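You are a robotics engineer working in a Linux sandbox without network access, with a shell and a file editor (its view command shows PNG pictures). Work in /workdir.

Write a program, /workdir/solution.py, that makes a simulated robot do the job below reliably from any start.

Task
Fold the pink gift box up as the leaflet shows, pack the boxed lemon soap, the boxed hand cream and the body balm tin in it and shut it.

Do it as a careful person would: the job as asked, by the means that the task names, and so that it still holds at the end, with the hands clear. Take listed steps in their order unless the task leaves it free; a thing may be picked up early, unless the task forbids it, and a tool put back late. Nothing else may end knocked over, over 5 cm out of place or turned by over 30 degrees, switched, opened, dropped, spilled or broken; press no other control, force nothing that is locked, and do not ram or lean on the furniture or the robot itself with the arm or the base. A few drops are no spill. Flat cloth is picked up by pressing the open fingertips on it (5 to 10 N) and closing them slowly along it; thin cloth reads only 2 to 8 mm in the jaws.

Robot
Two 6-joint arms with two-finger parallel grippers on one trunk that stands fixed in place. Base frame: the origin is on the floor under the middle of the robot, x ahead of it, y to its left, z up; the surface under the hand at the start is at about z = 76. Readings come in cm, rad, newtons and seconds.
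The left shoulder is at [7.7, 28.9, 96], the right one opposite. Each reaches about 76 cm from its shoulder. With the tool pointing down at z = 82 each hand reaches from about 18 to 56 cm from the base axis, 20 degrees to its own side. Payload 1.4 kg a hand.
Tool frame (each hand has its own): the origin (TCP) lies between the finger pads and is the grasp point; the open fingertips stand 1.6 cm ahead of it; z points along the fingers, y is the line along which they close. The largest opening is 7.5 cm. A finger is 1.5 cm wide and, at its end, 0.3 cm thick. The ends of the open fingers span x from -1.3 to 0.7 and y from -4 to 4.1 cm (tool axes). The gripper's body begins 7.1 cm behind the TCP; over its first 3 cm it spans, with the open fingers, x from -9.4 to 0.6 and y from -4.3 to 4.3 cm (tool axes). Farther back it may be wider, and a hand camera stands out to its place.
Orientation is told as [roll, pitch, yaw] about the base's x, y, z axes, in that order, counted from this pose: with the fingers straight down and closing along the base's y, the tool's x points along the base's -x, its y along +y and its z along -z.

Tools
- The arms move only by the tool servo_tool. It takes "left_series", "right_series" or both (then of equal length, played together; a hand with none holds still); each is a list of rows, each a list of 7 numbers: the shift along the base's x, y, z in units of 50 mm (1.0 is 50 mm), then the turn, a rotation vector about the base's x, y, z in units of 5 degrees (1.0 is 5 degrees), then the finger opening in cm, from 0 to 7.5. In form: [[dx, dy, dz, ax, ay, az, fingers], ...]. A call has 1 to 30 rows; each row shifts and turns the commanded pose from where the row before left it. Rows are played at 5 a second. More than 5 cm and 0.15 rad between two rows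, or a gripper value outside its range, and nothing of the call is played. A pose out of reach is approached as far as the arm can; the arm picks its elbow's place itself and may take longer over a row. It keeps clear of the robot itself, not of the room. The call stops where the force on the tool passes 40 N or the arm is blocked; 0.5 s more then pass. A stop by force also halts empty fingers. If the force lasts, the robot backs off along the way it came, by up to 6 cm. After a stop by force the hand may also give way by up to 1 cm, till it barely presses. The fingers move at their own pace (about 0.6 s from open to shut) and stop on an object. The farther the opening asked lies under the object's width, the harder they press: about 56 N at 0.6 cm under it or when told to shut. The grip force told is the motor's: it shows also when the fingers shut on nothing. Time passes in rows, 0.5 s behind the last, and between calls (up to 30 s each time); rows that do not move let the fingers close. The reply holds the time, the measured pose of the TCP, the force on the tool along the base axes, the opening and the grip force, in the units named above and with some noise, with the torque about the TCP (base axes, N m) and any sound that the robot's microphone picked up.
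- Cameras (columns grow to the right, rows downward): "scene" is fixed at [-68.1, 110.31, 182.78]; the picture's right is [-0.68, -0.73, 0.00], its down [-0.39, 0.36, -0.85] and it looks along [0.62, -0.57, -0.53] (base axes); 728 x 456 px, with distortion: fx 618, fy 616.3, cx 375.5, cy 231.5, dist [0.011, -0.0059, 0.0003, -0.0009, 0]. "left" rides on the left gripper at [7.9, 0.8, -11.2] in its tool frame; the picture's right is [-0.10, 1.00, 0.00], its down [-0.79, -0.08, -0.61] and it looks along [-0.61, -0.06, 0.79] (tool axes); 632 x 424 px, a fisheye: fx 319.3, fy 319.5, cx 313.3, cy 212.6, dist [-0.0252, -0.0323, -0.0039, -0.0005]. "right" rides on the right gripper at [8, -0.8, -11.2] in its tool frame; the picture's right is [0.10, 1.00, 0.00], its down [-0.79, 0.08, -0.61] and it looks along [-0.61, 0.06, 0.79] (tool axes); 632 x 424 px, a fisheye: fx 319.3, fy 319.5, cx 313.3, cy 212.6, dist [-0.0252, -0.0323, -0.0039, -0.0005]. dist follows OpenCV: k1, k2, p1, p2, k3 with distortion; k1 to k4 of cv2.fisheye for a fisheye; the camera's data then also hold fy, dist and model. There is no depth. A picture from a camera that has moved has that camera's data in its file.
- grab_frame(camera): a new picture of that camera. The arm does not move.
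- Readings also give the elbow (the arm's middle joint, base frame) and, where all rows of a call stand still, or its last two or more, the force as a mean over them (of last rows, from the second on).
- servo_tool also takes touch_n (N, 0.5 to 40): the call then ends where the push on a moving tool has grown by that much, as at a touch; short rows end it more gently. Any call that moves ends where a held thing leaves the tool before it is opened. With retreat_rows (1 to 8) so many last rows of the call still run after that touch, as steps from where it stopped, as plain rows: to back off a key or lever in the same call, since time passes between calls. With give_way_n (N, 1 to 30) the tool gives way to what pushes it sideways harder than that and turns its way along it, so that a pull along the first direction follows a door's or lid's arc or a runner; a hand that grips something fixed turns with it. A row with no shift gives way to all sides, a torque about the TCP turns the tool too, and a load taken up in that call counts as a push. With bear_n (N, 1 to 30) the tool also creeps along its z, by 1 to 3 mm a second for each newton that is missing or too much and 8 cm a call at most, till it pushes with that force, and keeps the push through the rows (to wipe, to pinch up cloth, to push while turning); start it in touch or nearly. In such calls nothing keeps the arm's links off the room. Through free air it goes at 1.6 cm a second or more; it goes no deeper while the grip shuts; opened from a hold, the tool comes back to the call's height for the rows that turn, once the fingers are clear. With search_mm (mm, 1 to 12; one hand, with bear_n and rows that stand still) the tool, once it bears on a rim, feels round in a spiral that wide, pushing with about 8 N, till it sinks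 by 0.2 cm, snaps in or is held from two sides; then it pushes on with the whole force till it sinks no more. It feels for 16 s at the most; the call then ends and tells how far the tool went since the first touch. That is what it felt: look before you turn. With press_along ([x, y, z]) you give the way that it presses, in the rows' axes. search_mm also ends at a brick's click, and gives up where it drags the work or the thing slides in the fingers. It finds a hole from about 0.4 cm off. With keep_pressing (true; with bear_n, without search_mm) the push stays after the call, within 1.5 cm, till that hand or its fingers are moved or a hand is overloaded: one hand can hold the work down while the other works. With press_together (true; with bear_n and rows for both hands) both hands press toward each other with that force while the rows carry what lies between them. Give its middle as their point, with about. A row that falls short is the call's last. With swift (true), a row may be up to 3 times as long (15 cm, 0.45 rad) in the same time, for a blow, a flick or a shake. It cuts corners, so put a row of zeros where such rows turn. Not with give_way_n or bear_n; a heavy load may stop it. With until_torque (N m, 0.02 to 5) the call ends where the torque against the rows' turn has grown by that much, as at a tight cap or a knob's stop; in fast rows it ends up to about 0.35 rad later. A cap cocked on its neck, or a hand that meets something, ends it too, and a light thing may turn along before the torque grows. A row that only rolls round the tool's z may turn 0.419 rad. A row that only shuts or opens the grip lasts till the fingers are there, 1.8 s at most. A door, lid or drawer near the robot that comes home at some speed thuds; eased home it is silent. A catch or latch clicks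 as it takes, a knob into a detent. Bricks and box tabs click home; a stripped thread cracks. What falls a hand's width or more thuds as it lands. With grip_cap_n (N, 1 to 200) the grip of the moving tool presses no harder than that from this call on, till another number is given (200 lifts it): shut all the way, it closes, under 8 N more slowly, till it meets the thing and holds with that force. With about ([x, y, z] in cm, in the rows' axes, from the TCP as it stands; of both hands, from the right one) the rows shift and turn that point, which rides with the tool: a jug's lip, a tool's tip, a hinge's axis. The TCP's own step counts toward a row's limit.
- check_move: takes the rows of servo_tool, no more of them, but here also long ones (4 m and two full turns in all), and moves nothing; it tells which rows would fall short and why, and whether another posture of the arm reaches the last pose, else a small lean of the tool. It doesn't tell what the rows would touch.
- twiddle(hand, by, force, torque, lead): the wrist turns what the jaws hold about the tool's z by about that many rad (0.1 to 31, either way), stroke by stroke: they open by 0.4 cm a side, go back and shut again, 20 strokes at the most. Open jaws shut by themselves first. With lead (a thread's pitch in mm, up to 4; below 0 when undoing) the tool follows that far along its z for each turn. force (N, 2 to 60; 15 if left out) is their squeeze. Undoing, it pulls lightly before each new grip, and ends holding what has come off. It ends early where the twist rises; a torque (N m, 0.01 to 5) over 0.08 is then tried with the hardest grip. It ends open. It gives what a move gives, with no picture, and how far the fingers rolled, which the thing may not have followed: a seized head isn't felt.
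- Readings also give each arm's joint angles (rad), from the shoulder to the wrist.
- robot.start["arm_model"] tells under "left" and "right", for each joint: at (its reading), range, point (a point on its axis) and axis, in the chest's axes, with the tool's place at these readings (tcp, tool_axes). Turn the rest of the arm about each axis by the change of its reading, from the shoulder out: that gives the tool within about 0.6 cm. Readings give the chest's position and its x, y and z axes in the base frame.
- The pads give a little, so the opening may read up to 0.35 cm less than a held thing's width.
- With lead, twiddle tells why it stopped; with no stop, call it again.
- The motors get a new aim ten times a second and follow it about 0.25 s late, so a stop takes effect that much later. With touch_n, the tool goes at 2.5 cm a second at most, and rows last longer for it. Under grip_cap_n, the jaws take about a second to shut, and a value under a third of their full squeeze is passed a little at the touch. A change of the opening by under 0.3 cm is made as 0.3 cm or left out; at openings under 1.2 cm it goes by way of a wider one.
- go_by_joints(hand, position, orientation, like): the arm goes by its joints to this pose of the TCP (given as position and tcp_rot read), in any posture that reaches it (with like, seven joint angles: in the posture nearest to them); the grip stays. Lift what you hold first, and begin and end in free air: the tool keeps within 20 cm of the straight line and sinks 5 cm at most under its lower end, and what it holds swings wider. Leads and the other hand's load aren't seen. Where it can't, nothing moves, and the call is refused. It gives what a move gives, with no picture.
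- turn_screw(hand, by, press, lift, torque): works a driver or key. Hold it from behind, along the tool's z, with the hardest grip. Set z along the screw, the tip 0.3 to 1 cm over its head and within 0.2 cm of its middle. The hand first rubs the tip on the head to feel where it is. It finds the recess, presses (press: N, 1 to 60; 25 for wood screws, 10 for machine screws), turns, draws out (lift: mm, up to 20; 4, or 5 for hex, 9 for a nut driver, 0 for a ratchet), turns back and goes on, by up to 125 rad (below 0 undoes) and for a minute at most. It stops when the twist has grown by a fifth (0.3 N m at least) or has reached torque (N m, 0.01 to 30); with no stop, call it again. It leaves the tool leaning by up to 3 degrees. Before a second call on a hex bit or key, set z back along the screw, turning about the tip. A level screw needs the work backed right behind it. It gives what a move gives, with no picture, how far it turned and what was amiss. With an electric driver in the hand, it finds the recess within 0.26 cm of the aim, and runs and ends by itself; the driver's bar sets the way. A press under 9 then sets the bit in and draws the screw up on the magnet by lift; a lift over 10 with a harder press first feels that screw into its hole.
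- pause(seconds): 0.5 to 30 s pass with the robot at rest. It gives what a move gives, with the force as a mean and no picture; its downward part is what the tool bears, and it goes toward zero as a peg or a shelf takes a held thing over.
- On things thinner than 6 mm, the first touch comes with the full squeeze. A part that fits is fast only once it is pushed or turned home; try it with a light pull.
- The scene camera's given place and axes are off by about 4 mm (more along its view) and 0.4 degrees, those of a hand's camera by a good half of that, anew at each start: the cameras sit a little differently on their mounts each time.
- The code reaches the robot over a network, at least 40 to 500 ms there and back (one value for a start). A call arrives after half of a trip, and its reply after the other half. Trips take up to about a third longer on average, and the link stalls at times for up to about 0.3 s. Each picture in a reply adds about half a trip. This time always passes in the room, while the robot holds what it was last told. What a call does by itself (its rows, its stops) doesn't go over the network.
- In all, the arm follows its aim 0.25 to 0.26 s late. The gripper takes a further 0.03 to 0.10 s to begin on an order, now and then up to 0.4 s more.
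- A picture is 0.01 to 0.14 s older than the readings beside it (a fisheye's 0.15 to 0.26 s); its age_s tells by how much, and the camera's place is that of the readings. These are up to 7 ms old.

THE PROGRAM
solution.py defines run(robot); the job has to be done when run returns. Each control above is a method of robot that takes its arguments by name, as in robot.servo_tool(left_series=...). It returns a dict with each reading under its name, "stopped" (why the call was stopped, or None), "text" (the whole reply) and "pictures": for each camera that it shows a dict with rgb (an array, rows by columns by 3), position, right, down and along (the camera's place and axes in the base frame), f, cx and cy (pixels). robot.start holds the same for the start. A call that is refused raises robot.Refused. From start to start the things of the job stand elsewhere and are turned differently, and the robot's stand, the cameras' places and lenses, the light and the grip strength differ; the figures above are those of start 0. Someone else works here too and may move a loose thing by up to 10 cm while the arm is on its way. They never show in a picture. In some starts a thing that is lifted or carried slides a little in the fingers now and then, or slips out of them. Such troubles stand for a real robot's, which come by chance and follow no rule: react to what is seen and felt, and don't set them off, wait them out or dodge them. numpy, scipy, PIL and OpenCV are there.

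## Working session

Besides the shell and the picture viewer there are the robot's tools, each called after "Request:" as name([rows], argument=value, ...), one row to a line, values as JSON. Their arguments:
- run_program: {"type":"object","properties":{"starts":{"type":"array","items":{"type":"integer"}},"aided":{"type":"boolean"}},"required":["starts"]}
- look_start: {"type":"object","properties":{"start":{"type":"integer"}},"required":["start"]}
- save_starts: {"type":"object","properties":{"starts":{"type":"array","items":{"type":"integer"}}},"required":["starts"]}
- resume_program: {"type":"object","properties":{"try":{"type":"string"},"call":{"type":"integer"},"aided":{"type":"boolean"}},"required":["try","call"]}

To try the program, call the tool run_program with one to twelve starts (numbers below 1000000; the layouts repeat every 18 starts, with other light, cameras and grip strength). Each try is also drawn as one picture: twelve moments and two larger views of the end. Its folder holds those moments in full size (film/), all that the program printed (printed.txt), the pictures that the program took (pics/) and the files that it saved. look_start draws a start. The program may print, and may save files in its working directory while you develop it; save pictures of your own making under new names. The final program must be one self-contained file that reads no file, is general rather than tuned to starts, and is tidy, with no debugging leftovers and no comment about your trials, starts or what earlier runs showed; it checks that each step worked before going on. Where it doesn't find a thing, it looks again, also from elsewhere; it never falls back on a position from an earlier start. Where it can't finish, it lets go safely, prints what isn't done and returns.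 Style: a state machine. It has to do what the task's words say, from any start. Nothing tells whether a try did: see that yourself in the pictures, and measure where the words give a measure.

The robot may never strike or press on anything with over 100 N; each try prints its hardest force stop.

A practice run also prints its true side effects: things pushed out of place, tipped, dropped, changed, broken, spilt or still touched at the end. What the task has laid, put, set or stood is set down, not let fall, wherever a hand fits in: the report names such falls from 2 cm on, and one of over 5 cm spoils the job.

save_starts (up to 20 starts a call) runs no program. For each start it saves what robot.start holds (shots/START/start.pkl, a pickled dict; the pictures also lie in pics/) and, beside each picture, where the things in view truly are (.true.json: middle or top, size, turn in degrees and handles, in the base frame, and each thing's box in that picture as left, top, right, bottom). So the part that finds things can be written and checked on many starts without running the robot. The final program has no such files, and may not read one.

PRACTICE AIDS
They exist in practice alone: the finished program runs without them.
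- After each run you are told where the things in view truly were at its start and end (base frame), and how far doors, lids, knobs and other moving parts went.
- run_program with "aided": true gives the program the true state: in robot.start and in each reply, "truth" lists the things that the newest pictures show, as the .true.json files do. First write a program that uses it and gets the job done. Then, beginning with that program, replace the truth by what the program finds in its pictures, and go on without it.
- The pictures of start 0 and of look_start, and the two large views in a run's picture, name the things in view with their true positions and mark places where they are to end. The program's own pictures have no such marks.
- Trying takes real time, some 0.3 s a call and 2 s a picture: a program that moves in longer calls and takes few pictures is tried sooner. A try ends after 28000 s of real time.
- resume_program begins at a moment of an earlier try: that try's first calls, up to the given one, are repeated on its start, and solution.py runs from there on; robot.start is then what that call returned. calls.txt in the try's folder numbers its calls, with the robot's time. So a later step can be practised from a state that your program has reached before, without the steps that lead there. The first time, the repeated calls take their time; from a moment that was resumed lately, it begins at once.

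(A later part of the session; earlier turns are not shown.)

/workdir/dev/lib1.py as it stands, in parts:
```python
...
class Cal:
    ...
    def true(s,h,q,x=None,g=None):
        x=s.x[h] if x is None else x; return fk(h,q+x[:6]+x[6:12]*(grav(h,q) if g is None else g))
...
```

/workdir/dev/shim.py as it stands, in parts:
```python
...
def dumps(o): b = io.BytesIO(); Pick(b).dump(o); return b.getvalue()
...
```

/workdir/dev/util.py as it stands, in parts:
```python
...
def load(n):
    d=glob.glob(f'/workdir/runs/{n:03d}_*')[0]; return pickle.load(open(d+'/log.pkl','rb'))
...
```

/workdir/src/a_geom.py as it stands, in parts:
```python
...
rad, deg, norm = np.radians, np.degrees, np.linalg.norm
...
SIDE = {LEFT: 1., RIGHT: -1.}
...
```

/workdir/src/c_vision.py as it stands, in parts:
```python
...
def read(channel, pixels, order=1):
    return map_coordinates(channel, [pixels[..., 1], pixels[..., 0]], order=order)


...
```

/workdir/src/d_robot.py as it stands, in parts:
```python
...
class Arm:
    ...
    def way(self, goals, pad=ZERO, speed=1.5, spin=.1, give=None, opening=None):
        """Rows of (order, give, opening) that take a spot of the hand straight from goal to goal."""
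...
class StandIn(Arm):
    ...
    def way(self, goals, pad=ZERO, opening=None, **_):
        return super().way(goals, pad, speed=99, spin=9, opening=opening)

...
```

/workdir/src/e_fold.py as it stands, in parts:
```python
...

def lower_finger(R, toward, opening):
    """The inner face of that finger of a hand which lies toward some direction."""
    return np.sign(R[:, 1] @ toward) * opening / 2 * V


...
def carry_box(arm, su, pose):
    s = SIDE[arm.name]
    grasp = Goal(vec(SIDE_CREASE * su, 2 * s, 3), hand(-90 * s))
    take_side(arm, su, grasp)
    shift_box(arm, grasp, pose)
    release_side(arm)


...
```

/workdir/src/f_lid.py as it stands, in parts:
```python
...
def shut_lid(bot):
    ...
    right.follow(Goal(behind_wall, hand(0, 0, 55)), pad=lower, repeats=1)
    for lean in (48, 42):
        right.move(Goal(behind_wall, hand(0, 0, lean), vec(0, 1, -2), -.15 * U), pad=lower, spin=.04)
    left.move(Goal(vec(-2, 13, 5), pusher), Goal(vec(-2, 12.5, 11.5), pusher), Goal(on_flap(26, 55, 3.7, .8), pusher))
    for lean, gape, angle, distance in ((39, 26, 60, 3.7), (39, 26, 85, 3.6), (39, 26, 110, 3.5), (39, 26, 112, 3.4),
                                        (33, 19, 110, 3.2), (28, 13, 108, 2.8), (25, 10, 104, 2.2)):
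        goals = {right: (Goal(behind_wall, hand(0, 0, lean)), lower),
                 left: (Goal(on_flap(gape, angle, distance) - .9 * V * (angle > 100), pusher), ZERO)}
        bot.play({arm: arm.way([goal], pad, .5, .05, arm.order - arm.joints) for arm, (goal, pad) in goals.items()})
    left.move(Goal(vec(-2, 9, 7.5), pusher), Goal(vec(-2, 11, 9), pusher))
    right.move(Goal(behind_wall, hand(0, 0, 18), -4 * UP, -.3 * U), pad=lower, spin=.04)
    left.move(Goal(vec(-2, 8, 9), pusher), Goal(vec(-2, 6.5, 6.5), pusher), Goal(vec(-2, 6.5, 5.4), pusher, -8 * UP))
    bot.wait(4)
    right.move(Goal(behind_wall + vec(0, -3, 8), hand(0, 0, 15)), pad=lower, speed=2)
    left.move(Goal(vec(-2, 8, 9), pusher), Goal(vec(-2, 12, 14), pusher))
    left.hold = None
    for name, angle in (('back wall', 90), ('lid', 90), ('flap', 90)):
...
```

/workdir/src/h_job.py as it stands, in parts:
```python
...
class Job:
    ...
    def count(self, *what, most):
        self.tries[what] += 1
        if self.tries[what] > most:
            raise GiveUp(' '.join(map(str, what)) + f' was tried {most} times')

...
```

```bash
cd /workdir; cat src/h_job.py
```

```text
# ---------------------------------------------------------------- the job

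class State(enum.Enum):
    SURVEY = 'the box and the things around it are found'
    SIDES = 'the sides are up'
    EARS = 'the ears are turned in'
    FRONT_WALL = 'the front wall is rolled over the ears and locked'
    BACK_WALL = 'the back wall is up'
    WINGS = 'the wings of the lid are turned in'
    FLAP = 'the flap of the lid is turned in'
    PACK = 'the goods are packed'
    LID = 'the lid is shut'
    RECOVER = 'the hands have let go'
    DONE = 'the hands are clear'


class GiveUp(Exception):
    """A step has been tried too often."""


SIDE_STATIONS = {FAR: (32.5, -7, 0), NEAR: (38.5, -8, 0)}
EAR_STATION, FRONT_STATION, LID_STATION = (33.5, -10.4, 0), (32, -15, 0), (33, -7, 0)
WING_STATION, WING_TILT, FLAP_STATION, SHUT_STATION = (33, 1, -25), 15, (33, -2, -3), (33, -8, 0)
SURVEY_POSES = ((35, 6, 93, 0, 25, 0), (33, 6, 87, -80, 0, -10), (31, 4, 84, 20, -5, -25))
LEAFLET_POSES = (((27, 24, 98), 35, 15), ((24, 16, 100), 45, 30), ((24, 30, 100), 15, 30))
GOODS_POSES = ((40, 8, 92, 30), (42, 22, 92, 25), (34, 14, 100, 20), (28, 8, 95, 0))


def pose_distance(a, b):
    return norm((a - b) * (1, 1, 25))


class Job:
    """The state machine. Each state does one piece of work, looks at the result and names the next state."""

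    def __init__(self, robot):
        self.bot, self.tries, self.goods = Bot(robot), collections.Counter(), {}
        self.state, self.interrupted, self.side_order, self.packed = State.SURVEY, None, (FAR, NEAR), set()

    def run(self):
        work = {State.SURVEY: self.survey, State.SIDES: self.raise_sides, State.EARS: self.turn_ears,
                State.FRONT_WALL: self.fold_front, State.BACK_WALL: self.raise_back, State.WINGS: self.turn_wings,
                State.FLAP: self.turn_flap, State.PACK: self.pack, State.LID: self.shut, State.RECOVER: self.recover}
        try:
            while self.state is not State.DONE:
                try:
                    self.state = work[self.state]()
                except (Setback, self.bot.robot.Refused) as trouble:
                    print(f'Setback: {trouble}.')
                    self.count('recovering', most=25)
                    self.interrupted = self.interrupted if self.state is State.RECOVER else self.state
                    self.state = State.RECOVER
        except GiveUp as reason:
            steps = list(State)[:-2]
            first = steps.index(self.interrupted if self.state is State.RECOVER else self.state)
            print(f'Stopped: {reason}. Not done: ' + '; '.join(step.value for step in steps[first:]) + '.')
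        self.let_go()

    @property
    def box(self):
        return self.bot.box

    def count(self, *what, most):
        self.tries[what] += 1
        if self.tries[what] > most:
            raise GiveUp(' '.join(map(str, what)) + f' was tried {most} times')

    # ------------------------------------------------------------ looking around

    def look_from(self, arm, tip, R, opening):
        """A view from a pose in the base frame, or None if the arm has no room there."""
        links, margin = arm.reach(vec(*tip), R)
        if margin < .08 or arm.room(links, opening, self.bot.obstacles(arm)) < 1.5:
            return None
        arm.fly_to(links, opening)
        view = self.bot.view(arm.name)
        view.fit = self.bot.look(view)
        return view

    def survey(self):
        bot = self.bot
        self.count('finding the box', most=3)
        pictures = bot.robot.start['pictures'] if self.tries['finding the box',] == 1 else {}
        views = [bot.view(camera, pictures.get(camera)) for camera in (SCENE, *HANDS)]
        bot.belief.reset(POSE, bot.seek(views, vec(35, 0, 0), (16, 24, rad(48))), (3, 3, .1))
        for view in views[1:]:
            bot.look(view)
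        self.find_leaflet(views)
        for arm in bot.arms:
            s, y = SIDE[arm.name], np.clip(self.box.place[1] - 4, -8, 2)
            bot.other(arm).park()
            own = [self.look_from(arm, (x, y + s * side, z), hand(s * yaw, lean_u, s * lean_v), OPEN)
                   for x, side, z, yaw, lean_u, lean_v in SURVEY_POSES]
            own = [view for view in own if view]
            if not any(view.fit.sound for view in own):
                raise Setback(f'the {arm.name} camera does not find the box')
            bot.belief.measure(PART[arm.name][SEAT], *fit_seat([view.picture for view in own], arm.seat))
            views += own
        for good in GOODS:
            self.find_good(good, views)
        self.mark_strip()
        self.side_order = (NEAR, FAR) if self.box.place[0] > 35 else (FAR, NEAR)
        return State.SIDES

    def find_leaflet(self, views):
        for tip, yaw, lean in LEAFLET_POSES:
            view = self.look_from(self.bot.left, tip, rz(rad(yaw)) @ hand(0, lean), SHUT)
            views = views + [view] * bool(view)
            leaflet = find_leaflet(views)
            if leaflet is not None:
                self.bot.things['leaflet'] = leaflet
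                return

    def note_good(self, good, pose):
        if pose is not None:
            self.goods[good], self.bot.things[good.name] = pose, good.balls(pose)
        return pose is not None

    def find_good(self, good, views):
        """Find a good in these views or, failing that, in new ones from here and there."""
        bot, around = self.bot, self.goods.get(good, vec(55, -3))
        for view in views:
            view.place(bot.belief.state)
        if self.note_good(good, find_good(good, views, around, 32)):
            return True
        for (x, y, z, lean), arm in itertools.product(GOODS_POSES, bot.arms[::-1]):
            bot.other(arm).park()
            view = self.look_from(arm, (x, SIDE[arm.name] * y - 4, z), hand(0, lean), SHUT)
            if view and self.note_good(good, find_good(good, [view], around, 45)):
                return True
        return False

    def mark_strip(self):
        """The goods lie in a row on a wooden strip, with tall things behind it."""
        places = np.array([pose[:3] * (U + V) for pose in self.goods.values()])
        if len(places) > 1:
            along = np.linalg.svd(places - places.mean(0))[2][0]
            axes = np.array([np.cross(along, UP) * np.sign(along[1]), along, UP])
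            middle, length = places.mean(0) + TABLE * UP, np.arange(-19, 19.1, 2)
            self.bot.things['strip'] = balls(grid((-3, 0, 3), length, [.5]) @ axes + middle, .6)
            behind = np.vstack([grid([6.5], length, np.arange(1, 9, 2)), grid([9], length, np.arange(9, 17, 2))])
            self.bot.things['behind'] = balls(behind @ axes + middle, .8)

    def look_at_box(self):
        """Look the box over from several sides, until two views agree with what is believed."""
        agreed = 0
        for (u, v, z, yaw, lean_v), arm in itertools.product(((0, 2, 17, 0, 0), (0, 6, 14, -70, -15), (-6, 10, 22, 0, 0)), self.bot.arms):
            s, self.bot.belief.cov = SIDE[arm.name], self.bot.belief.cov
            self.bot.other(arm).park()
            tip = self.box.world(vec(u, s * v, z))
            view = self.look_from(arm, (np.clip(tip[0], 27, 42), *tip[1:]), hand(s * yaw, 0, s * lean_v), SHUT)
            agreed += bool(view and view.fit.sound)
            if agreed == 2:
                return
        if not agreed:
            views = [self.bot.view(camera) for camera in (SCENE, *HANDS)]
            self.bot.belief.reset(POSE, self.bot.seek(views, vec(35, -5, 0), (18, 26, rad(60))), (3, 3, .1))
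            raise Setback('the box is not seen')

    # ------------------------------------------------------------ placing the box

    def station(self, wanted, routine, leeway=2.5, tilt=0.):
        """A pose near the wanted one at which there is room for a routine; None if the box may stay."""
        bot, box = self.bot, Box(np.r_[self.box.state[POSE], rad(tilt), self.box.state[4:]])
        here, fixtures = box.state[POSE], bot.fixtures()
        standing = any(box[side_name(su)] > 70 for su in (FAR, NEAR))
        wanted = vec(*wanted[:2], rad(wanted[2]) if standing else here[2])

        def clearance(pose):
            return (cdist(box.moved(pose).surface(rims=True), fixtures[:, :3]) - fixtures[:, 3]).min()

        def fits(pose, slack):
            needed = min(slack, clearance(here) - .3)
            return (clearance(pose) > slack and all(clearance(p) > needed for p in np.linspace(here, pose, 5)[1:-1])
                    and bot.can(routine, pose, slack))

        if pose_distance(here, wanted) < leeway and bot.can(routine, here, .2):
            return None
        offsets = grid(np.arange(-6, 6.1), np.arange(-10, 10.1, 2), rad([0, -5, 5, -10, 10]) if standing else [0])
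        poses = wanted + sorted(offsets, key=lambda offset: pose_distance(offset, 0))
        for slack in (.9, .4, 0):
            pose = next((pose for pose in poses[:250] if fits(pose, slack)), None)
            if pose is not None:
                return None if pose_distance(here, pose) < leeway and bot.can(routine, here, min(slack, .2) - .1) else pose
        if bot.can(routine, here, -.5):
            return None
        raise GiveUp('there is no place at which the arms have room')

    def moved_for(self, wanted, routine, leeway=2.5):
        """Move the box if a routine needs that, and tell whether it did."""
        pose, bot = self.station(wanted, routine, leeway), self.bot
        if pose is None:
            return False
        self.count('moving the box', most=30)
        if bot.left.hold == 'side':
            release_side(bot.left)
        standing = [su for su in (NEAR, FAR) if self.box[side_name(su)] > 70]
        if standing:
            carry_box(side_arm(bot, standing[0]), standing[0], pose)
        else:
            travel = np.r_[(pose - self.box.state[POSE])[:2], 0] / .7
            drag_blank(bot.right, travel * min(1, 12 / norm(travel)))
        return True

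    # ------------------------------------------------------------ folding

    def raise_sides(self):
        todo = [su for su in self.side_order if self.box[side_name(su)] < 81]
        if not todo:
            return State.EARS
        su = todo[0]
        name = side_name(su)
        bends, lifts = self.tries['loosen_side', name], self.tries['lift_side', name]
        loose = bends > lifts and self.box[name] > (7 if bends > lifts + 1 else 11)
        steps = (loosen_side, lift_side, crease_side)[2 if self.box[name] > 30 else int(loose):]
        if not self.moved_for(SIDE_STATIONS[su], lambda bot: [step(bot, su) for step in steps], 4 if len(steps) == 3 else 20):
            self.count(steps[0].__name__, name, most=6)
            steps[0](self.bot, su)
        return State.SIDES

    def ears_to_turn(self, ends):
        return [(su, sv) for sv in ends for su in (NEAR, FAR)
                if not 84 < self.box[ear_name(su, sv)] < 98 and self.tries['turning the', ear_name(su, sv)] < 3]

    def turn_ear(self, bot, su, sv):
        angle = bot.box[ear_name(su, sv)]
        turn_ear(bot, su, sv, 151 if angle < 72 else 60 if angle > 98 else 135)

    def turn_ears(self):
        todo = self.ears_to_turn((FRONT, BACK))
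        if not todo:
            return State.FRONT_WALL
        if not self.moved_for(EAR_STATION, lambda bot: [self.turn_ear(bot, *ear) for ear in todo], 3):
            self.count('turning the', ear_name(*todo[0]), most=3)
            self.turn_ear(self.bot, *todo[0])
        return State.EARS

    def fold_front(self):
        wall, bend = self.box['front wall'], inner_bend(self.box)
        bends, folds = self.tries['loosen_front',], self.tries['prefold_front',]
        if wall > 82 and bend > 160:
            if self.tries['level_wall_top',]:
                return State.BACK_WALL
            steps = (level_wall_top,)
        elif wall > 15 and bend > 30:
            steps = (roll_front,)
        else:
            steps = (loosen_front, prefold_front, roll_front)[int(bends >= folds + 2 and bend > 7):]
        if not self.moved_for(FRONT_STATION, lambda bot: [step(bot) for step in steps], 2.5 if len(steps) == 3 else 20):
            self.count(steps[0].__name__, most=5)
            steps[0](self.bot)
        return State.FRONT_WALL

    def raise_back(self):
        if self.box['back wall'] > 28:
            return State.WINGS
        ears = self.ears_to_turn([BACK])
        if ears:
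            self.count('turning the', ear_name(*ears[0]), most=3)
            self.turn_ear(self.bot, *ears[0])
        elif not self.moved_for(LID_STATION, raise_lid):
            self.count('raising the back wall', most=4)
            raise_lid(self.bot)
        return State.BACK_WALL

    def turn_wings(self):
        todo = [su for su in (NEAR, FAR) if self.box[wing_name(su)] < 84]
        if not todo:
            return State.FLAP

        def routine(bot):
            hold_tray(bot, bot.box.state[POSE], WING_TILT)
            for su in todo:
                fold_wing(bot, su)

        pose = self.station(WING_STATION, routine, 4, WING_TILT)
        if pose is not None or self.box['base'] < 5:
            self.bot.right.park()
            hold_tray(self.bot, self.box.state[POSE] if pose is None else pose, WING_TILT)
        self.count('turning the', wing_name(todo[0]), most=4)
        fold_wing(self.bot, todo[0])
        return State.WINGS

    def turn_flap(self):
        if self.box['flap'] > 42:
            self.bot.right.park()
            if self.bot.left.hold:
                release_side(self.bot.left)
            return State.PACK
        pose = self.station(FLAP_STATION, lambda bot: (hold_tray(bot), fold_flap(bot)), 3)
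        if pose is not None or self.box['base'] > 5 or self.bot.left.hold != 'side':
            self.bot.right.park()
            hold_tray(self.bot, self.box.state[POSE] if pose is None else pose)
        self.count('turning the flap', most=4)
        fold_flap(self.bot)
        return State.FLAP

    # ------------------------------------------------------------ packing and shutting

    def pack(self):
        bot, todo = self.bot, [good for good in GOODS if good not in self.packed]
        if not todo:
            return State.LID
        good = todo[0]
        self.count('packing the', good.name, most=10)
        if good.name not in bot.things and not self.find_good(good, [bot.view(camera) for camera in HANDS]):
            raise Setback(f'the {good.name} is not seen')
        if on_free_floor(self.box, good, self.goods[good]):
            self.packed.add(good)
            return State.PACK
        grasp = plan_grasp(bot, good, self.goods[good], bot.arms)
        if grasp is None:
            arm = draw_nearer(bot, good, self.goods[good])
            self.see_good(arm, good, self.goods[good], 10)
            return State.PACK
        arm, before = grasp.arm, self.goods[good]
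        bot.other(arm).park()
        arm.fly(*raised(in_box_axes(self.box, grasp.tip, grasp.R), 5)[:2], opening=min(OPEN, good.size[1] + 3))
        if self.see_good(arm, good, before, 14) and norm((self.goods[good] - before)[:2]) < 1.5:
            grasp = plan_grasp(bot, good, self.goods[good], [arm])
            if grasp and norm(rotvec(self.box.axes @ arm.pose()[1] @ grasp.R.T)) < .45:
                pack_good(bot, good, grasp)
                self.see_good(arm, good, self.box.world(grasp.spot.at), 8, (TABLE + .3, .3))
        return State.PACK

    def see_good(self, arm, good, around, radius, height=(TABLE + .8, .3)):
        """Look for a good from where an arm is; if it is not seen there, forget where it was."""
        view = self.bot.view(arm.name)
        self.bot.look(view)
        self.bot.things.pop(good.name, None)
        return self.note_good(good, find_good(good, [view], around, radius, height))

    def shut(self):
        if self.box['back wall'] > 80 and self.box['back wall'] + self.box['lid'] > 174:
            return State.DONE
        for good in GOODS:
            self.bot.things.pop(good.name, None)
        if not self.moved_for(SHUT_STATION, shut_lid, 7):
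            self.count('shutting the lid', most=3)
            shut_lid(self.bot)
        return State.LID

    # ------------------------------------------------------------ letting go

    def let_go(self):
        """Set down what the hands hold, open them, and take them away from the box."""
        for arm in self.bot.arms[::-1]:
            for step in (self.set_down, self.draw_back, Arm.park):
                try:
                    step(arm)
                except (Setback, self.bot.robot.Refused) as trouble:
                    print(f'While letting go: {trouble}.')

    def set_down(self, arm):
        at, R = arm.pose()
        if arm.hold == 'side' and at[2] > TRAY_GRASP.at[2] + .8:
            arm.move(TRAY_GRASP)
        elif len(arm.load) and arm.width > 2:
            arm.move(Goal(vec(*at[:2], 1), R), speed=1)
        else:
            arm.move(Goal(at, R))
        if arm.hold == 'side':
            self.bot.belief.expect('base', 0, .2)
        arm.load = arm.load[:0]
        if arm.opening < arm.width or arm.cap < FULL_GRIP:
            arm.grip(min(OPEN, arm.width + 2))

    def draw_back(self, arm):
        (at, R), arm.hold = arm.pose(), None
        if arm.room(arm.links(), arm.opening, self.bot.obstacles(arm)) < 1.5:
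            arm.move(Goal(at - 4 * R[:, 2] + UP, R))

    def recover(self):
        self.let_go()
        if self.interrupted is not State.SURVEY:
            self.bot.belief.loosen(2, 6, 6)
            self.look_at_box()
        return self.interrupted


def run(robot):
    Job(robot).run()
```

```bash
cd /workdir/dev; cat build.sh shim.py mock2.py mock_extra.py off.py
```

```text
#!/bin/bash
# build.sh [STOP=STATE] [RUN_startN:CALL ...] [files.py ...] : solution = src + shim + files
cd /workdir/dev; B=""; S=""; F=""
for a in "$@"; do case $a in STOP=*) S="STOP = '${a#STOP=}'";; *:*) B="$B b'$(base64 -w0 ../runs/${a%:*}/m${a#*:}.pkl)',";; *) F="$F $a";; esac; done
cat ../src/*.py shim.py $F > ../solution.py; echo "$S" >> ../solution.py; [ -n "$B" ] && echo "BLOB = [$B]" >> ../solution.py; python3 -m py_compile ../solution.py && echo built


# ================================================================ DEV SHIM
import pickle, base64, sys, time
np.set_printoptions(precision=2, suppress=True, linewidth=200)
NM = lambda n: {'lid flap': 'flap'}.get(n, n).replace('right', 'near').replace('left', 'far').replace('lid wing', 'wing')
AB = lambda n: ''.join({'near': 'N', 'far': 'F'}.get(w, w[0]) for w in n.split())
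class Tap:
    def __init__(s, r, n=0, T=None):
        s._r = r; s.n = n; s.start = r.start; s.T = T or {}; s.Refused = r.Refused; s.log = []; s.t = 0; s.note(r.start); s.fresh = set()
    def note(s, r):
        s.t = r.get('time', s.t); s.fresh = set()
        for t in r.get('truth') or []:
            k = NM(t['name'][14:]) if t['name'].startswith('pink') else t['name']; s.T[k] = t; s.fresh.add(k)
        for l in r.get('text', '').split('\n'):
            if any(k in l for k in ('heard', 'out of reach', 'leant', 'stopped in', 'left the', 'slip')) and s.n: print('  TEXT', s.n, l[:150])
    def __getattr__(s, k):
        def call(**kw):
            s.n += 1; r = getattr(s._r, k)(**kw)
            if k != 'check_move': s.note(r)
            return r
        return call
def true_pose(tap):
    t = tap.T.get('')
    if t is None: return None
    p = np.r_[t['centre'][:2], wrap(rad(t['yaw'] - 180))]
    p[:2] -= (rz(p[2]) @ tilted(t['tilt'], ZERO))[:2]
    return p
def angles(tap):
    return ' '.join(f"{AB(n)}{tap.T[n]['now']:.0f}" + '?' * (n not in tap.fresh) for n in BLANK.names[1:] if n in tap.T and abs(tap.T[n]['now']) >= 1)
def errors(bot):
    tap = bot.robot; p = true_pose(tap)
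    if p is None: return str((bot.belief.state[:3] * [1, 1, 57.3]).round(1)) + ' ' + ' '.join(f'{AB(n)}{bot.box[n]:.0f}' for n in BLANK.names[1:] if abs(bot.box[n]) > 2)
    return 'e' + str(((bot.belief.state[:3] - p) * [1, 1, 57.3]).round(1)) + '?' * ('' not in tap.fresh) + ' ' + ' '.join(f"{AB(n)}{bot.box[n]:.0f}/{tap.T[n]['now']:.0f}" for n in BLANK.names[1:] if n in tap.fresh and abs(bot.box[n] - tap.T[n]['now']) > 3)
def tell(arm, tag, pad=ZERO):
    bot = arm.bot; at, R = arm.pose(pad); p = true_pose(bot.robot)
    print(' ', tag, arm.name[0], at.round(1), 'F', (bot.box.axes.T @ arm.force).round().astype(int), 'g%.1f' % arm.width, angles(bot.robot), '' if p is None else (p * [1, 1, 57.3]).round(1))
def plain(o):
    if isinstance(o, Belief): return ('B', o.__dict__)
    return o
class Pick(pickle.Pickler):
    def persistent_id(s, o): return ('S', o.name) if isinstance(o, State) else ('G', GOODS.index(o)) if isinstance(o, Good) else None
class Unpick(pickle.Unpickler):
    def persistent_load(s, p): return State[p[1]] if p[0] == 'S' else GOODS[p[1]]
import io
def dumps(o): b = io.BytesIO(); Pick(b).dump(o); return b.getvalue()
def loads(b): return Unpick(io.BytesIO(b)).load()
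def dump(job):
    bot = job.bot; skip = ('robot', 'bot', 'belief', 'left', 'right', 'arms', 'states')
    f = lambda o: {k: v for k, v in o.__dict__.items() if k not in skip}
    return dumps(dict(job=f(job), bot=f(bot), belief=f(bot.belief), arms=[f(a) for a in bot.arms], n=bot.robot.n, T=bot.robot.T, t=bot.robot.t))
def undump(data, robot):
    d = loads(data); job = Job.__new__(Job); bot = job.bot = Bot.__new__(Bot); bot.belief = Belief()
    bot.left, bot.right = bot.arms = Arm.__new__(Arm), Arm.__new__(Arm); bot.robot = robot and Tap(robot, d['n'], d['T'])
    for o, v in zip((job, bot, bot.belief, *bot.arms), (d['job'], d['bot'], d['belief'], *d['arms'])): o.__dict__.update(v)
    for a in bot.arms: a.bot = bot
    return job
JOB = [None]
def mark(name):
    tap = JOB[0].bot.robot; open(f'm{tap.n}.pkl', 'wb').write(dump(JOB[0])); p = true_pose(tap)
    print(f'## {name} @{tap.n} t{tap.t:.0f}', angles(tap), '' if p is None else (p * [1, 1, 57.3]).round(1))
_look, _view = Bot.look, Bot.view
def view(self, camera, picture=None):
    v = _view(self, camera, picture); v.call = 0 if picture else self.robot.n; return v
def look(self, view, *guesses, **kw):
    before = dump(JOB[0]); fit = _look(self, view, *guesses, **kw)
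    self.robot.log.append(dict(call=view.call, camera=view.camera, state=before, guesses=guesses, fresh=self.robot.fresh, pic={k: v for k, v in view.picture.items() if k != 'rgb'}))
    print(f'  look@{view.call} {view.camera[0]} {fit.found[0]:.0f}/{fit.expected[0]:.0f} s{fit.surprise:.0f}' + ' BAD' * (not fit.sound), errors(self)); return fit
Bot.look, Bot.view = look, view
BLOB = None
MOCK = False
STOP = None
class Halt(BaseException): pass
def traced(f):
    @functools.wraps(f)
    def g(first, *a, **k):
        bot = getattr(first, 'bot', first)
        if isinstance(bot, Rehearsal): return f(first, *a, **k)
        print(f'> {f.__name__}', *[x.name if hasattr(x, 'name') else np.round(x * [1, 1, 57.3] if f.__name__ in ('carry_box', 'hold_tray') else x, 1) if isinstance(x, np.ndarray) else x for x in a if not isinstance(x, Grasp)], f'@{bot.robot.n} t{bot.robot.t:.0f}')
        r = f(first, *a, **k); p = true_pose(bot.robot); print('  =', angles(bot.robot), '' if p is None else (p * [1, 1, 57.3]).round(1)); return r
    return g
for _n in 'drag_blank carry_box loosen_side lift_side crease_side turn_ear loosen_front prefold_front roll_front click_front level_wall_top hold_tray raise_lid fold_wing fold_flap shut_lid pack_good draw_nearer'.split():
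    if _n in globals(): globals()[_n] = traced(globals()[_n])
def staged(name):
    f = getattr(Job, name)
    def g(self):
        if self.state.name == STOP: mark(STOP); raise Halt
        if getattr(self, 'marked', None) != self.state: self.marked = self.state; mark(self.state.name)
        else: open(f'm{self.bot.robot.n}.pkl', 'wb').write(dump(self))
        return f(self)
    setattr(Job, name, g)
for _n in 'survey raise_sides turn_ears fold_front raise_back turn_wings turn_flap pack shut recover'.split(): staged(_n)
_note = Job.note_good
def note_good(self, good, pose):
    t = [v for k, v in self.bot.robot.T.items() if good.name in k]
    print('  good', good.name, None if pose is None else (pose * [1, 1, 1, 57.3]).round(1), *([t[0]['centre'], t[0]['yaw'], t[0]['tilt']] if t else [])); return _note(self, good, pose)
Job.note_good = note_good
_leaf = find_leaflet
def find_leaflet(views):
    r = _leaf(views); print('  leaflet', None if r is None else (r[-11, :2].round(1), r[0, :2].round(1))); return r
def run(robot):
    if BLOB:
        key = lambda d: abs(loads(d).get('t', 0) - robot.start.get('time', 0))
        job = undump(min(map(base64.b64decode, BLOB), key=key), robot)
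    else: job = Job(Tap(robot))
    JOB[0] = job; t0 = time.time(); so = sys.stdout
    if not MOCK: sys.stdout = open('log.txt', 'w', buffering=1)
    try: (globals().get('main') or Job.run)(job)
    except Halt: pass
    except Exception:
        if MOCK: raise
        import traceback; traceback.print_exc(file=sys.stdout); print(traceback.format_exc()[-300:], file=so)
    finally:
        pickle.dump(job.bot.robot.log, open('looks.pkl', 'wb')); open('end.pkl', 'wb').write(dump(job)); print('END', job.state.name, 'calls', job.bot.robot.n, 'sim %.0f real %.0f' % (job.bot.robot.t, time.time() - t0), angles(job.bot.robot)); sys.stdout = so
"""kinematic dry run with rendered-free looks: perfect arm, the belief is taken as true"""
import sys,runpy,pickle,os,numpy as np,json,glob
from scipy.spatial.transform import Rotation as Rot
os.makedirs('/tmp/mock',exist_ok=True); os.chdir('/tmp/mock'); G=runpy.run_path('/workdir/solution.py')['run'].__globals__
globals().update({k:v for k,v in G.items() if not k.startswith('__')})
class M:
    class Refused(Exception): pass
    def __init__(s,n):
        s.start=st=pickle.load(open(f'/workdir/shots/{n}/start.pkl','rb')); s.n=0; s.rows=0
        s.c={h:(np.array(st[h+'_position']),Rot.from_euler('xyz',st[h+'_tcp_rot']).as_matrix()@DOWN) for h in HANDS}; s.g={h:7.5 for h in HANDS}
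        if G['BLOB']:
            j=undump(base64.b64decode(G['BLOB'][0]),None)
            for a in j.bot.arms: p,R,*_=forward(a.name,a.order); s.c[a.name]=p-R@TIP,R; s.g[a.name]=a.opening
        s.c0={h:(np.array(st[h+'_position']),Rot.from_euler('xyz',st[h+'_tcp_rot']).as_matrix()@DOWN) for h in HANDS}
    def rep(s):
        r={'stopped':None,'text':'','time':s.rows*.2+s.n*.7,'pictures':{}}
        for h,(p,R) in s.c.items():
            r[h+'_position']=list(p); r[h+'_tcp_rot']=list(Rot.from_matrix(R@DOWN).as_euler('xyz')); r[h+'_contact_force']=np.zeros(3); r[h+'_grip_width']=max(s.g[h],getattr(s,'w',.2))
        return r
    def servo_tool(s,**k):
        s.n+=1; s.rows+=max(len(k.get(h+'_series',[])) for h in HANDS)
        for h in HANDS:
            assert len(k.get(h+'_series',[]))<=30
            for row in k.get(h+'_series',[]):
                row=np.array(row); assert norm(row[:3])<=1 and norm(row[3:6])*5<=8.59 and 0<=row[6]<=7.5,row
                p,R=s.c[h]; s.c[h]=(p+5*row[:3],turn(rad(5*row[3:6]))@R); s.g[h]=row[6]
        return s.rep()
    def check_move(s,**k): return {'text':'ok'}
    def pause(s,seconds): s.rows+=seconds*5; return s.rep()
    def grab_frame(s,camera):
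        pic=dict(s.start['pictures'][camera]); pic['mock']=True
        if camera!=SCENE:
            (p0,R0),(p,R)=s.c0[camera],s.c[camera]; T=R@R0.T; pic['position']=p+T@(pic['position']-p0)
            for k in ('right','down','along'): pic[k]=T@pic[k]
        return {'pictures':{camera:pic}}
real=G['_look']
def fake(self,view,*g,**kw):
    if not view.picture.get('mock'): return real(self,view,*g,**kw)
    f=Fit.__new__(Fit); b=self.belief; e=Edges(view,b.box); f.found=f.expected=e.carried.sum(0); f.sound=len(e.point)>=20; f.surprise=0; f.share=1
    if f.sound: J=e.slopes(view,b.state); b.cov=np.linalg.inv(np.linalg.inv(b.cov)+J.T@J/EDGE_NOISE**2)
    return f
G['MOCK']=True; G['_look']=fake; G['fit_seat']=lambda p,s:(np.zeros(6),np.eye(6)*1e-6)
if os.path.exists('/workdir/dev/mock_extra.py'): exec(open('/workdir/dev/mock_extra.py').read())
for n in map(int,sys.argv[1:]):
    so=sys.stdout; sys.stdout=open(f'/tmp/mock/out{n}','w'); e='ok'
    try: G['run'](M(n))
    except Exception as x:
        import traceback; tb=traceback.extract_tb(x.__traceback__); e=repr(x)+' '+' > '.join(f'{t.name}:{t.lineno}' for t in tb[2:])
    sys.stdout.close(); sys.stdout=so; print(n,e,os.popen(f"grep -E '!!|END|Stopped|Setback|While' /tmp/mock/out{n} | cut -c1-150 | head -8").read().strip())
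TR={}
def truth_of(n):
    T={}
    for g in glob.glob(f'/workdir/shots/{n}/pics/*.true.json'):
        for t in json.load(open(g)): T[t['name']]=t
    return T
_init=M.__init__
def init(s,n):
    _init(s,n); T=truth_of(n); s.no=n
    for g in GOODS: t=[v for k,v in T.items() if g.name in k][0]; TR[g]=vec(*t['centre'][:2],77,rad(t['yaw']))
M.__init__=init
G['find_good']=lambda good,*a,**k: TR[good].copy()
LEAF=json.load(open('/workdir/dev/leaflets.json')) if os.path.exists('/workdir/dev/leaflets.json') else {}
def leaf(views):
    p=LEAF.get(str(G['JOB'][0].bot.robot._r.no),(45.3,37.7,5)); pts=np.vstack([on_easel(grid(np.linspace(-21,21,22),np.linspace(0,30,16))),grid(np.linspace(-9.6,9.6,11),[-21],[0])])
    return balls(pts@rz(rad(p[2])).T+vec(*p[:2],TABLE),.8)
G['find_leaflet']=leaf
_pg=G['pack_good']
def pg(bot,good,grasp):
    print('  grasp',grasp.arm.name,deg(np.arcsin(grasp.R[2,:2])).round(),grasp.spot.at); bot.robot._r.w=good.size[1]; _pg(bot,good,grasp); bot.robot._r.w=.2
    R=bot.box.axes@grasp.spot.R; TR[good]=np.r_[bot.box.world(grasp.spot.at-.7*UP),np.arctan2(R[1,0],R[0,0])]
G['pack_good']=pg
_dn=G['draw_nearer']
def dn(bot,good,pose):
    arm=_dn(bot,good,pose); toward=unit(vec(6,30*SIDE[arm.name],0)-pose[:3]*(U+V)); al=polar(U,V,deg(pose[3])); al*=np.sign(al@toward)
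    TR[good]=pose+np.r_[2*toward,rad(35)*np.sign(np.cross(al,toward)[2])]; return arm
G['draw_nearer']=dn
"""offline replay of logged looks"""
import glob,os,json
exec(''.join(open(f).read() for f in sorted(glob.glob('/workdir/src/*.py'))+['/workdir/dev/shim.py']))
Bot.look,Bot.view=_look,_view
Job.note_good=_note; find_leaflet=_leaf
def tile(ims,cols,path='/tmp/a.png',scale=1):
    ims=[cv2.resize(i,None,fx=scale,fy=scale,interpolation=cv2.INTER_AREA if scale<1 else cv2.INTER_CUBIC) for i in ims]
    h=max(i.shape[0] for i in ims); w=max(i.shape[1] for i in ims); rows=-(-len(ims)//cols); o=np.zeros((rows*h,cols*w,3),np.uint8)
    for k,i in enumerate(ims): o[k//cols*h:k//cols*h+i.shape[0],k%cols*w:k%cols*w+i.shape[1]]=i
    cv2.imwrite(path,o[...,::-1])
def folder(n,s=None): return sorted(glob.glob(f'/workdir/runs/{n:03d}_start{"*" if s is None else s}'))[0]
def looks(n,s=None):
    d=folder(n,s); L=pickle.load(open(d+'/looks.pkl','rb')); files=sorted(glob.glob(d+'/pics/*.png'),key=lambda f:int(os.path.basename(f).split('_')[0])); J={}
    for f in files:
        j=json.load(open(f[:-4]+'.json')); J[f]=j
    for e in L:
        c=[f for f in files if f.endswith(e['camera']+'.png') and np.allclose(J[f]['position'],e['pic']['position'],atol=.011) and abs(J[f].get('age_s',0)-e['pic'].get('age_s',0))<1e-3]
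        e['file']=c[0] if c else None
    return [e for e in L if e['file']]
def revive(e):
    job=undump(e['state'],None); pic=dict(e['pic'],rgb=cv2.imread(e['file'])[...,::-1].copy()); b=copy.deepcopy(job.bot.belief)
    v=job.bot.view(e['camera'],pic); job.bot.belief=b; v.place(b.state); e['T']=loads(e['state'])['T']; return job,v
def truth_box(T,default=None,fresh=None):
    st=np.zeros(BOX_SIZE) if default is None else default.state.copy()
    for n,t in T.items():
        if 'now' in t and n in BLANK.names: st[crease_index(n)]=rad(t['now'])
    st[:3]=*T['']['centre'][:2],wrap(rad(T['']['yaw']-180)); x0=st[:3].copy()
    P=[(BLANK.names.index(n or 'base'),t['centre']) for n,t in T.items() if n in ('','front wall','wall top','back wall','lid','near side','far side') and (fresh is None or n in fresh or n=='')]
    def f(x):
        st[:3]=x; st[3]=rad(T['']['tilt']); R,t=Box(st).frames()
        return np.concatenate([(R[i]@np.r_[(lambda o:(o.min(0)+o.max(0))/2)(BLANK.panels[BLANK.names[i]][3]),0]+t[i]-c)[:2] for i,c in P]+[[(x[2]-x0[2])*3]])
    f(least_squares(f,x0).x); return Box(st)
def draw(v,belief,text=''):
    v.place(belief.state); im=v.picture['rgb'].copy(); im[v.clear==0]//=2; E=Edges(v,belief.box)
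    if len(E.point):
        sh,f=find_edges(v,E.pixel,E.normal,np.full(len(E.point),3.),E.strip,E.lined)
        for p,f,g,l in zip(E.pixel,f,f&(abs(sh)<1.5),E.lined): cv2.circle(im,(int(p[0]*8),int(p[1]*8)),12,(0,255,255*int(l)) if g else (255,255,0) if f else (255,0,0),-1,cv2.LINE_AA,3)
    cv2.putText(im,text,(5,20),0,.6,(255,255,0),2); return im
```

```bash
cd /workdir/dev; python3 - <<'E'
import json,glob
j=json.load(open(glob.glob('/workdir/shots/5/pics/*scene.true.json')[0])); print(type(j), list(j)[:10] if isinstance(j,dict) else '')
print(json.dumps(j)[:1500])
E
ls /workdir/shots/5/pics
```

```text
<class 'dict'> ['time_s', 'things']
{"time_s": 0.0, "things": [{"name": "pink gift box", "centre": [35.7, -5.3, 76.1], "size": [18.3, 17.3, 0.3], "yaw": -178.0, "tilt": 0, "foot_top_z": [76.0, 76.3], "box": [343, 153, 444, 221]}, {"name": "boxed lemon soap", "centre": [58.9, 0.0, 78.3], "size": [7.5, 4.8, 2.6], "yaw": -98.0, "tilt": 0, "foot_top_z": [77.0, 79.6], "box": [315, 217, 351, 254]}, {"name": "pink gift box inside", "top": [35.7, -5.4, 76.3], "size": [15.6, 13.6], "yaw": -178.0}, {"name": "boxed hand cream", "centre": [56.5, -13.8, 78.3], "size": [11.5, 3.0, 2.6], "yaw": -98.0, "tilt": 0, "foot_top_z": [77.0, 79.6], "box": [286, 178, 322, 218]}, {"name": "body balm tin", "centre": [54.4, -26.2, 78.2], "size": [5.2, 5.2, 2.4], "yaw": -100.0, "tilt": 0, "foot_top_z": [77.0, 79.4], "box": [271, 159, 293, 179]}, {"name": "pink gift box right front ear", "centre": [23.5, 5.5, 76.1], "handles": [[23.9, 7.8, 76.1]], "moves": "turns", "axis": [1.0, 0.04, 0.0], "pivot": [23.6, 2.5, 76.1], "now": -0.0, "shut_open": [90.0, 0.0], "box": [445, 175, 472, 194]}, {"name": "pink gift box back wall", "centre": [36.2, -16.5, 76.1], "moves": "turns", "axis": [-1.0, -0.04, 0.0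], "pivot": [36.1, -13.9, 76.1], "now": -0.0, "shut_open": [90.0, 0.0], "box": [329, 144, 394, 185]}, {"name": "pink gift box lid", "centre": [36.6, -27.2, 76.1], "moves": "turns", "axis": [-1.0, -0.04, 0.0], "pivot": [36.3, -19.0, 76.1], "now": 0.0, "shut_open": [90.0, 0.0], "box": [291, 121, 380, 174]}, {"name": "pink gift box front wall", "centre":
000_left.json
000_left.png
000_left.true.json
000_right.json
000_right.png
000_right.true.json
000_scene.json
000_scene.png
000_scene.true.json
```

```bash
cd /workdir/dev; sed -i "s/for t in json.load(open(g)): T/for t in json.load(open(g))['things']: T/" mock_extra.py; ./build.sh; time python3 mock2.py 5; grep -v look /tmp/mock/out5 | head -100
```

```text
built
5 TypeError('StandIn.way() takes from 2 to 4 positional arguments but 6 were given') run:1802 > g:2227 > shut:2093 > moved_for:1946 > station:1937 > <genexpr>:1937 > fits:1930 > can:1064 > g:2215 > shut_lid:1607 END LID calls 437 sim 824 real 17
## SURVEY @0 t0  
  good hand cream [ 56.5 -13.8  77.  -98. ]
  good body balm tin [  54.4  -26.2   77.  -100. ]
  good lemon soap [ 58.9   0.   77.  -98. ]
## SIDES @16 t40  
> loosen_side -1 @16 t40
  =  
> loosen_side -1 @29 t65
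  =  
> lift_side -1 @41 t84
  =  
> crease_side -1 @56 t111
  =  
> loosen_side 1 @68 t131
  =  
> loosen_side 1 @81 t158
  =  
> lift_side 1 @93 t178
  =  
> crease_side 1 @108 t206
  =  
## EARS @120 t227  
> carry_box -1 [ 33.5 -10.4   0. ] @120 t227
  =  
> turn_ear -1 1 151 @133 t247
  =  
> turn_ear 1 1 151 @148 t282
  =  
> turn_ear -1 -1 151 @160 t307
  =  
> turn_ear 1 -1 151 @176 t345
  =  
## FRONT_WALL @188 t370  
> carry_box -1 [ 30. -13.  -5.] @188 t370
  =  
> loosen_front @201 t389
  =  
> loosen_front @212 t411
  =  
> prefold_front @223 t431
  =  
> roll_front @242 t474
> click_front @264 t503
  =  
  =  
> level_wall_top @274 t517
  =  
## BACK_WALL @282 t534  
> carry_box -1 [33. -7.  0.] @282 t534
  =  
> raise_lid @293 t546
> hold_tray @293 t546
  =  
  =  
## WINGS @305 t575  
> hold_tray [ 33.   1. -25.] 15 @306 t580
  =  
> fold_wing -1 @310 t585
  =  
> fold_wing 1 @323 t617
  =  
## FLAP @335 t646  
> hold_tray [33. -2. -3.] @336 t648
  =  
> fold_flap @341 t654
  =  
## PACK @356 t685  
  good hand cream [ 56.5 -13.8  77.  -98. ]
  grasp right [5. 0.] [5. 0. 1.]
> pack_good hand cream @359 t694
  =  
  good hand cream [ 38.   -2.3  76.3 -93. ]
  good body balm tin [  54.4  -26.2   77.  -100. ]
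  grasp right [0. 0.] [-2.8  3.5  1. ]
> pack_good body balm tin @375 t719
  =  
  good body balm tin [ 30.4   1.6  76.3 117. ]
> draw_nearer lemon soap [58.9  0.  77.  -1.7] @388 t738
  =  
  good lemon soap [  57.2   -1.    77.  -133. ]
> draw_nearer lemon soap [57.2 -1.  77.  -2.3] @396 t752
  =  
  good lemon soap [  55.4   -2.    77.  -168. ]
> draw_nearer lemon soap [55.4 -2.  77.  -2.9] @404 t764
  =  
  good lemon soap [  53.7   -3.    77.  -133. ]
> draw_nearer lemon soap [53.7 -3.  77.  -2.3] @413 t782
  =  
  good lemon soap [  51.9   -3.9   77.  -168. ]
  good lemon soap [  51.9   -3.9   77.  -168. ]
  grasp right [-15.   0.] [-1.5 -3.5  1. ]
> pack_good lemon soap @424 t807
  =  
  good lemon soap [ 31.3  -5.4  76.3 177. ]
## LID @437 t824  
END LID calls 437 sim 824 real 17 
real	0m17.697s
user	0m23.727s
sys	0m0.172s
```

```bash
cd /workdir/dev; cat > t11.py <<'E'
import json,glob,numpy as np
for n in range(18):
    T={}
    for g in glob.glob(f'/workdir/shots/{n}/pics/*.true.json'):
        for t in json.load(open(g))['things']: T[t['name']]=t
    s=''
    for k in ('boxed lemon soap','boxed hand cream','body balm tin'):
        t=T[k]; c=np.array(t['centre'][:2]); d=[c-(6,y) for y in (30,-30)]; i=int(np.linalg.norm(d[1])<np.linalg.norm(d[0])); az=np.degrees(np.arctan2(d[i][1],d[i][0]))
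        s+=f"{k.split()[-1]:5s}({c[0]:4.1f},{c[1]:5.1f}) {'LR'[i]} r{np.linalg.norm(d[i]):.0f} rel{(t['yaw']-az+90)%180-90:4.0f} | "
    print(f'{n:2d}',s,[k for k in T if 'pink' not in k and 'boxed' not in k and 'tin' not in k])
E
python3 t11.py
```

```text
 0 soap (68.1,-18.4) R r63 rel  80 | cream(68.4, -4.4) R r67 rel  69 | tin  (68.7,  8.0) L r66 rel -72 |  []
 1 soap (49.9,  7.8) L r49 rel -62 | cream(49.7, -6.2) R r50 rel  62 | tin  (49.4,-18.7) R r45 rel  74 |  []
 2 soap (56.8,-17.3) R r52 rel  77 | cream(57.0, -3.3) R r58 rel  63 | tin  (57.2,  9.2) L r55 rel -69 |  []
 3 soap (50.9, 14.9) L r47 rel -61 | cream(52.8,  1.1) L r55 rel -48 | tin  (54.4,-11.3) R r52 rel  77 |  []
 4 soap (55.3,-19.2) R r50 rel  75 | cream(56.5, -5.3) R r56 rel  61 | tin  (57.6,  7.2) L r56 rel -71 |  []
 5 soap (58.9,  0.0) L r61 rel -68 | cream(56.5,-13.8) R r53 rel  64 | tin  (54.4,-26.2) R r49 rel  76 |  []
 6 soap (60.7,  3.9) L r61 rel -66 | cream(59.8,-10.1) R r57 rel  68 | tin  (59.0,-22.6) R r54 rel  78 |  []
 7 soap (56.9, 21.0) L r52 rel -79 | cream(56.7,  7.0) L r56 rel -65 | tin  (56.5, -5.5) R r56 rel  63 |  []
 8 soap (63.6, 15.7) L r59 rel -84 | cream(61.3,  1.9) L r62 rel -71 | tin  (59.1,-10.4) R r57 rel  60 |  []
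 9 soap (49.7, -7.5) R r49 rel  56 | cream(52.0,  6.3) L r52 rel -70 | tin  (54.0, 18.7) L r49 rel -86 |  []
10 soap (62.5, 15.8) L r58 rel -72 | cream(62.9,  1.8) L r64 rel -60 | tin  (63.2,-10.7) R r60 rel  73 |  []
11 soap (53.9,  2.3) L r55 rel -59 | cream(53.7,-11.7) R r51 rel  70 | tin  (53.5,-24.2) R r48 rel  82 |  []
12 soap (54.6, -5.2) R r55 rel  63 | cream(54.1,-19.2) R r49 rel  77 | tin  (53.6,-31.7) R r48 rel -90 |  []
13 soap (56.9, 12.6) L r54 rel -74 | cream(55.8, -1.4) R r57 rel  57 | tin  (54.8,-13.8) R r51 rel  67 |  []
14 soap (61.9, 11.3) L r59 rel -73 | cream(61.1, -2.7) R r61 rel  63 | tin  (60.5,-15.2) R r56 rel  72 |  []
15 soap (57.7, 16.4) L r53 rel -77 | cream(56.7,  2.4) L r58 rel -63 | tin  (55.9,-10.1) R r54 rel  64 |  []
16 soap (56.6,  7.1) L r56 rel -61 | cream(57.4, -6.9) R r56 rel  71 | tin  (58.0,-19.3) R r53 rel  81 |  ['gift box leaflet']
17 soap (59.6, -1.6) R r61 rel  73 | cream(61.8,-15.4) R r58 rel  86 | tin  (63.9,-27.7) R r58 rel -83 |  []
```

View /workdir/shots/0/pics/000_scene.png

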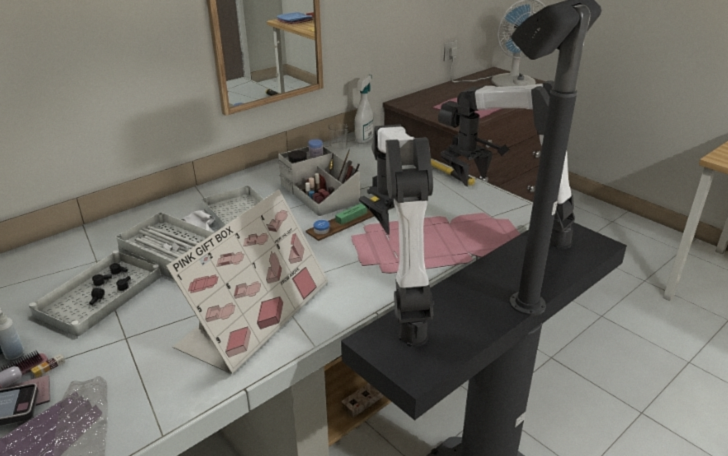

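```bash
cd /workdir; python3 - <<'E'
import re
def sub(f,a,b):
    s=open(f).read(); assert s.count(a)==1,(f,a,s.count(a)); open(f,'w').write(s.replace(a,b))
sub('src/f_lid.py',"arm.way([goal], pad, .5, .05, arm.order - arm.joints)","arm.way([goal], pad, speed=.5, spin=.05, give=arm.order - arm.joints)")
sub('src/h_job.py',"s, self.bot.belief.cov = SIDE[arm.name], self.bot.belief.cov","s = SIDE[arm.name]")
for f in ('src/e_fold.py','src/f_lid.py'):
    s=open(f).read().replace('lower_finger','finger_toward'); open(f,'w').write(s)
E
cat > dev/sub.py <<'E'
def sub(f,a,b,n=1):
    f='/workdir/src/'+f if '/' not in f else f
    s=open(f).read(); assert s.count(a)==n,(f,a,s.count(a)); open(f,'w').write(s.replace(a,b))
def between(f,a,b,new):
    f='/workdir/src/'+f if '/' not in f else f
    s=open(f).read(); i=s.index(a); j=s.index(b,i) if b else len(s); open(f,'w').write(s[:i]+new+s[j:])
E
cd dev; ./build.sh STOP=SIDES
```

```text
built
```

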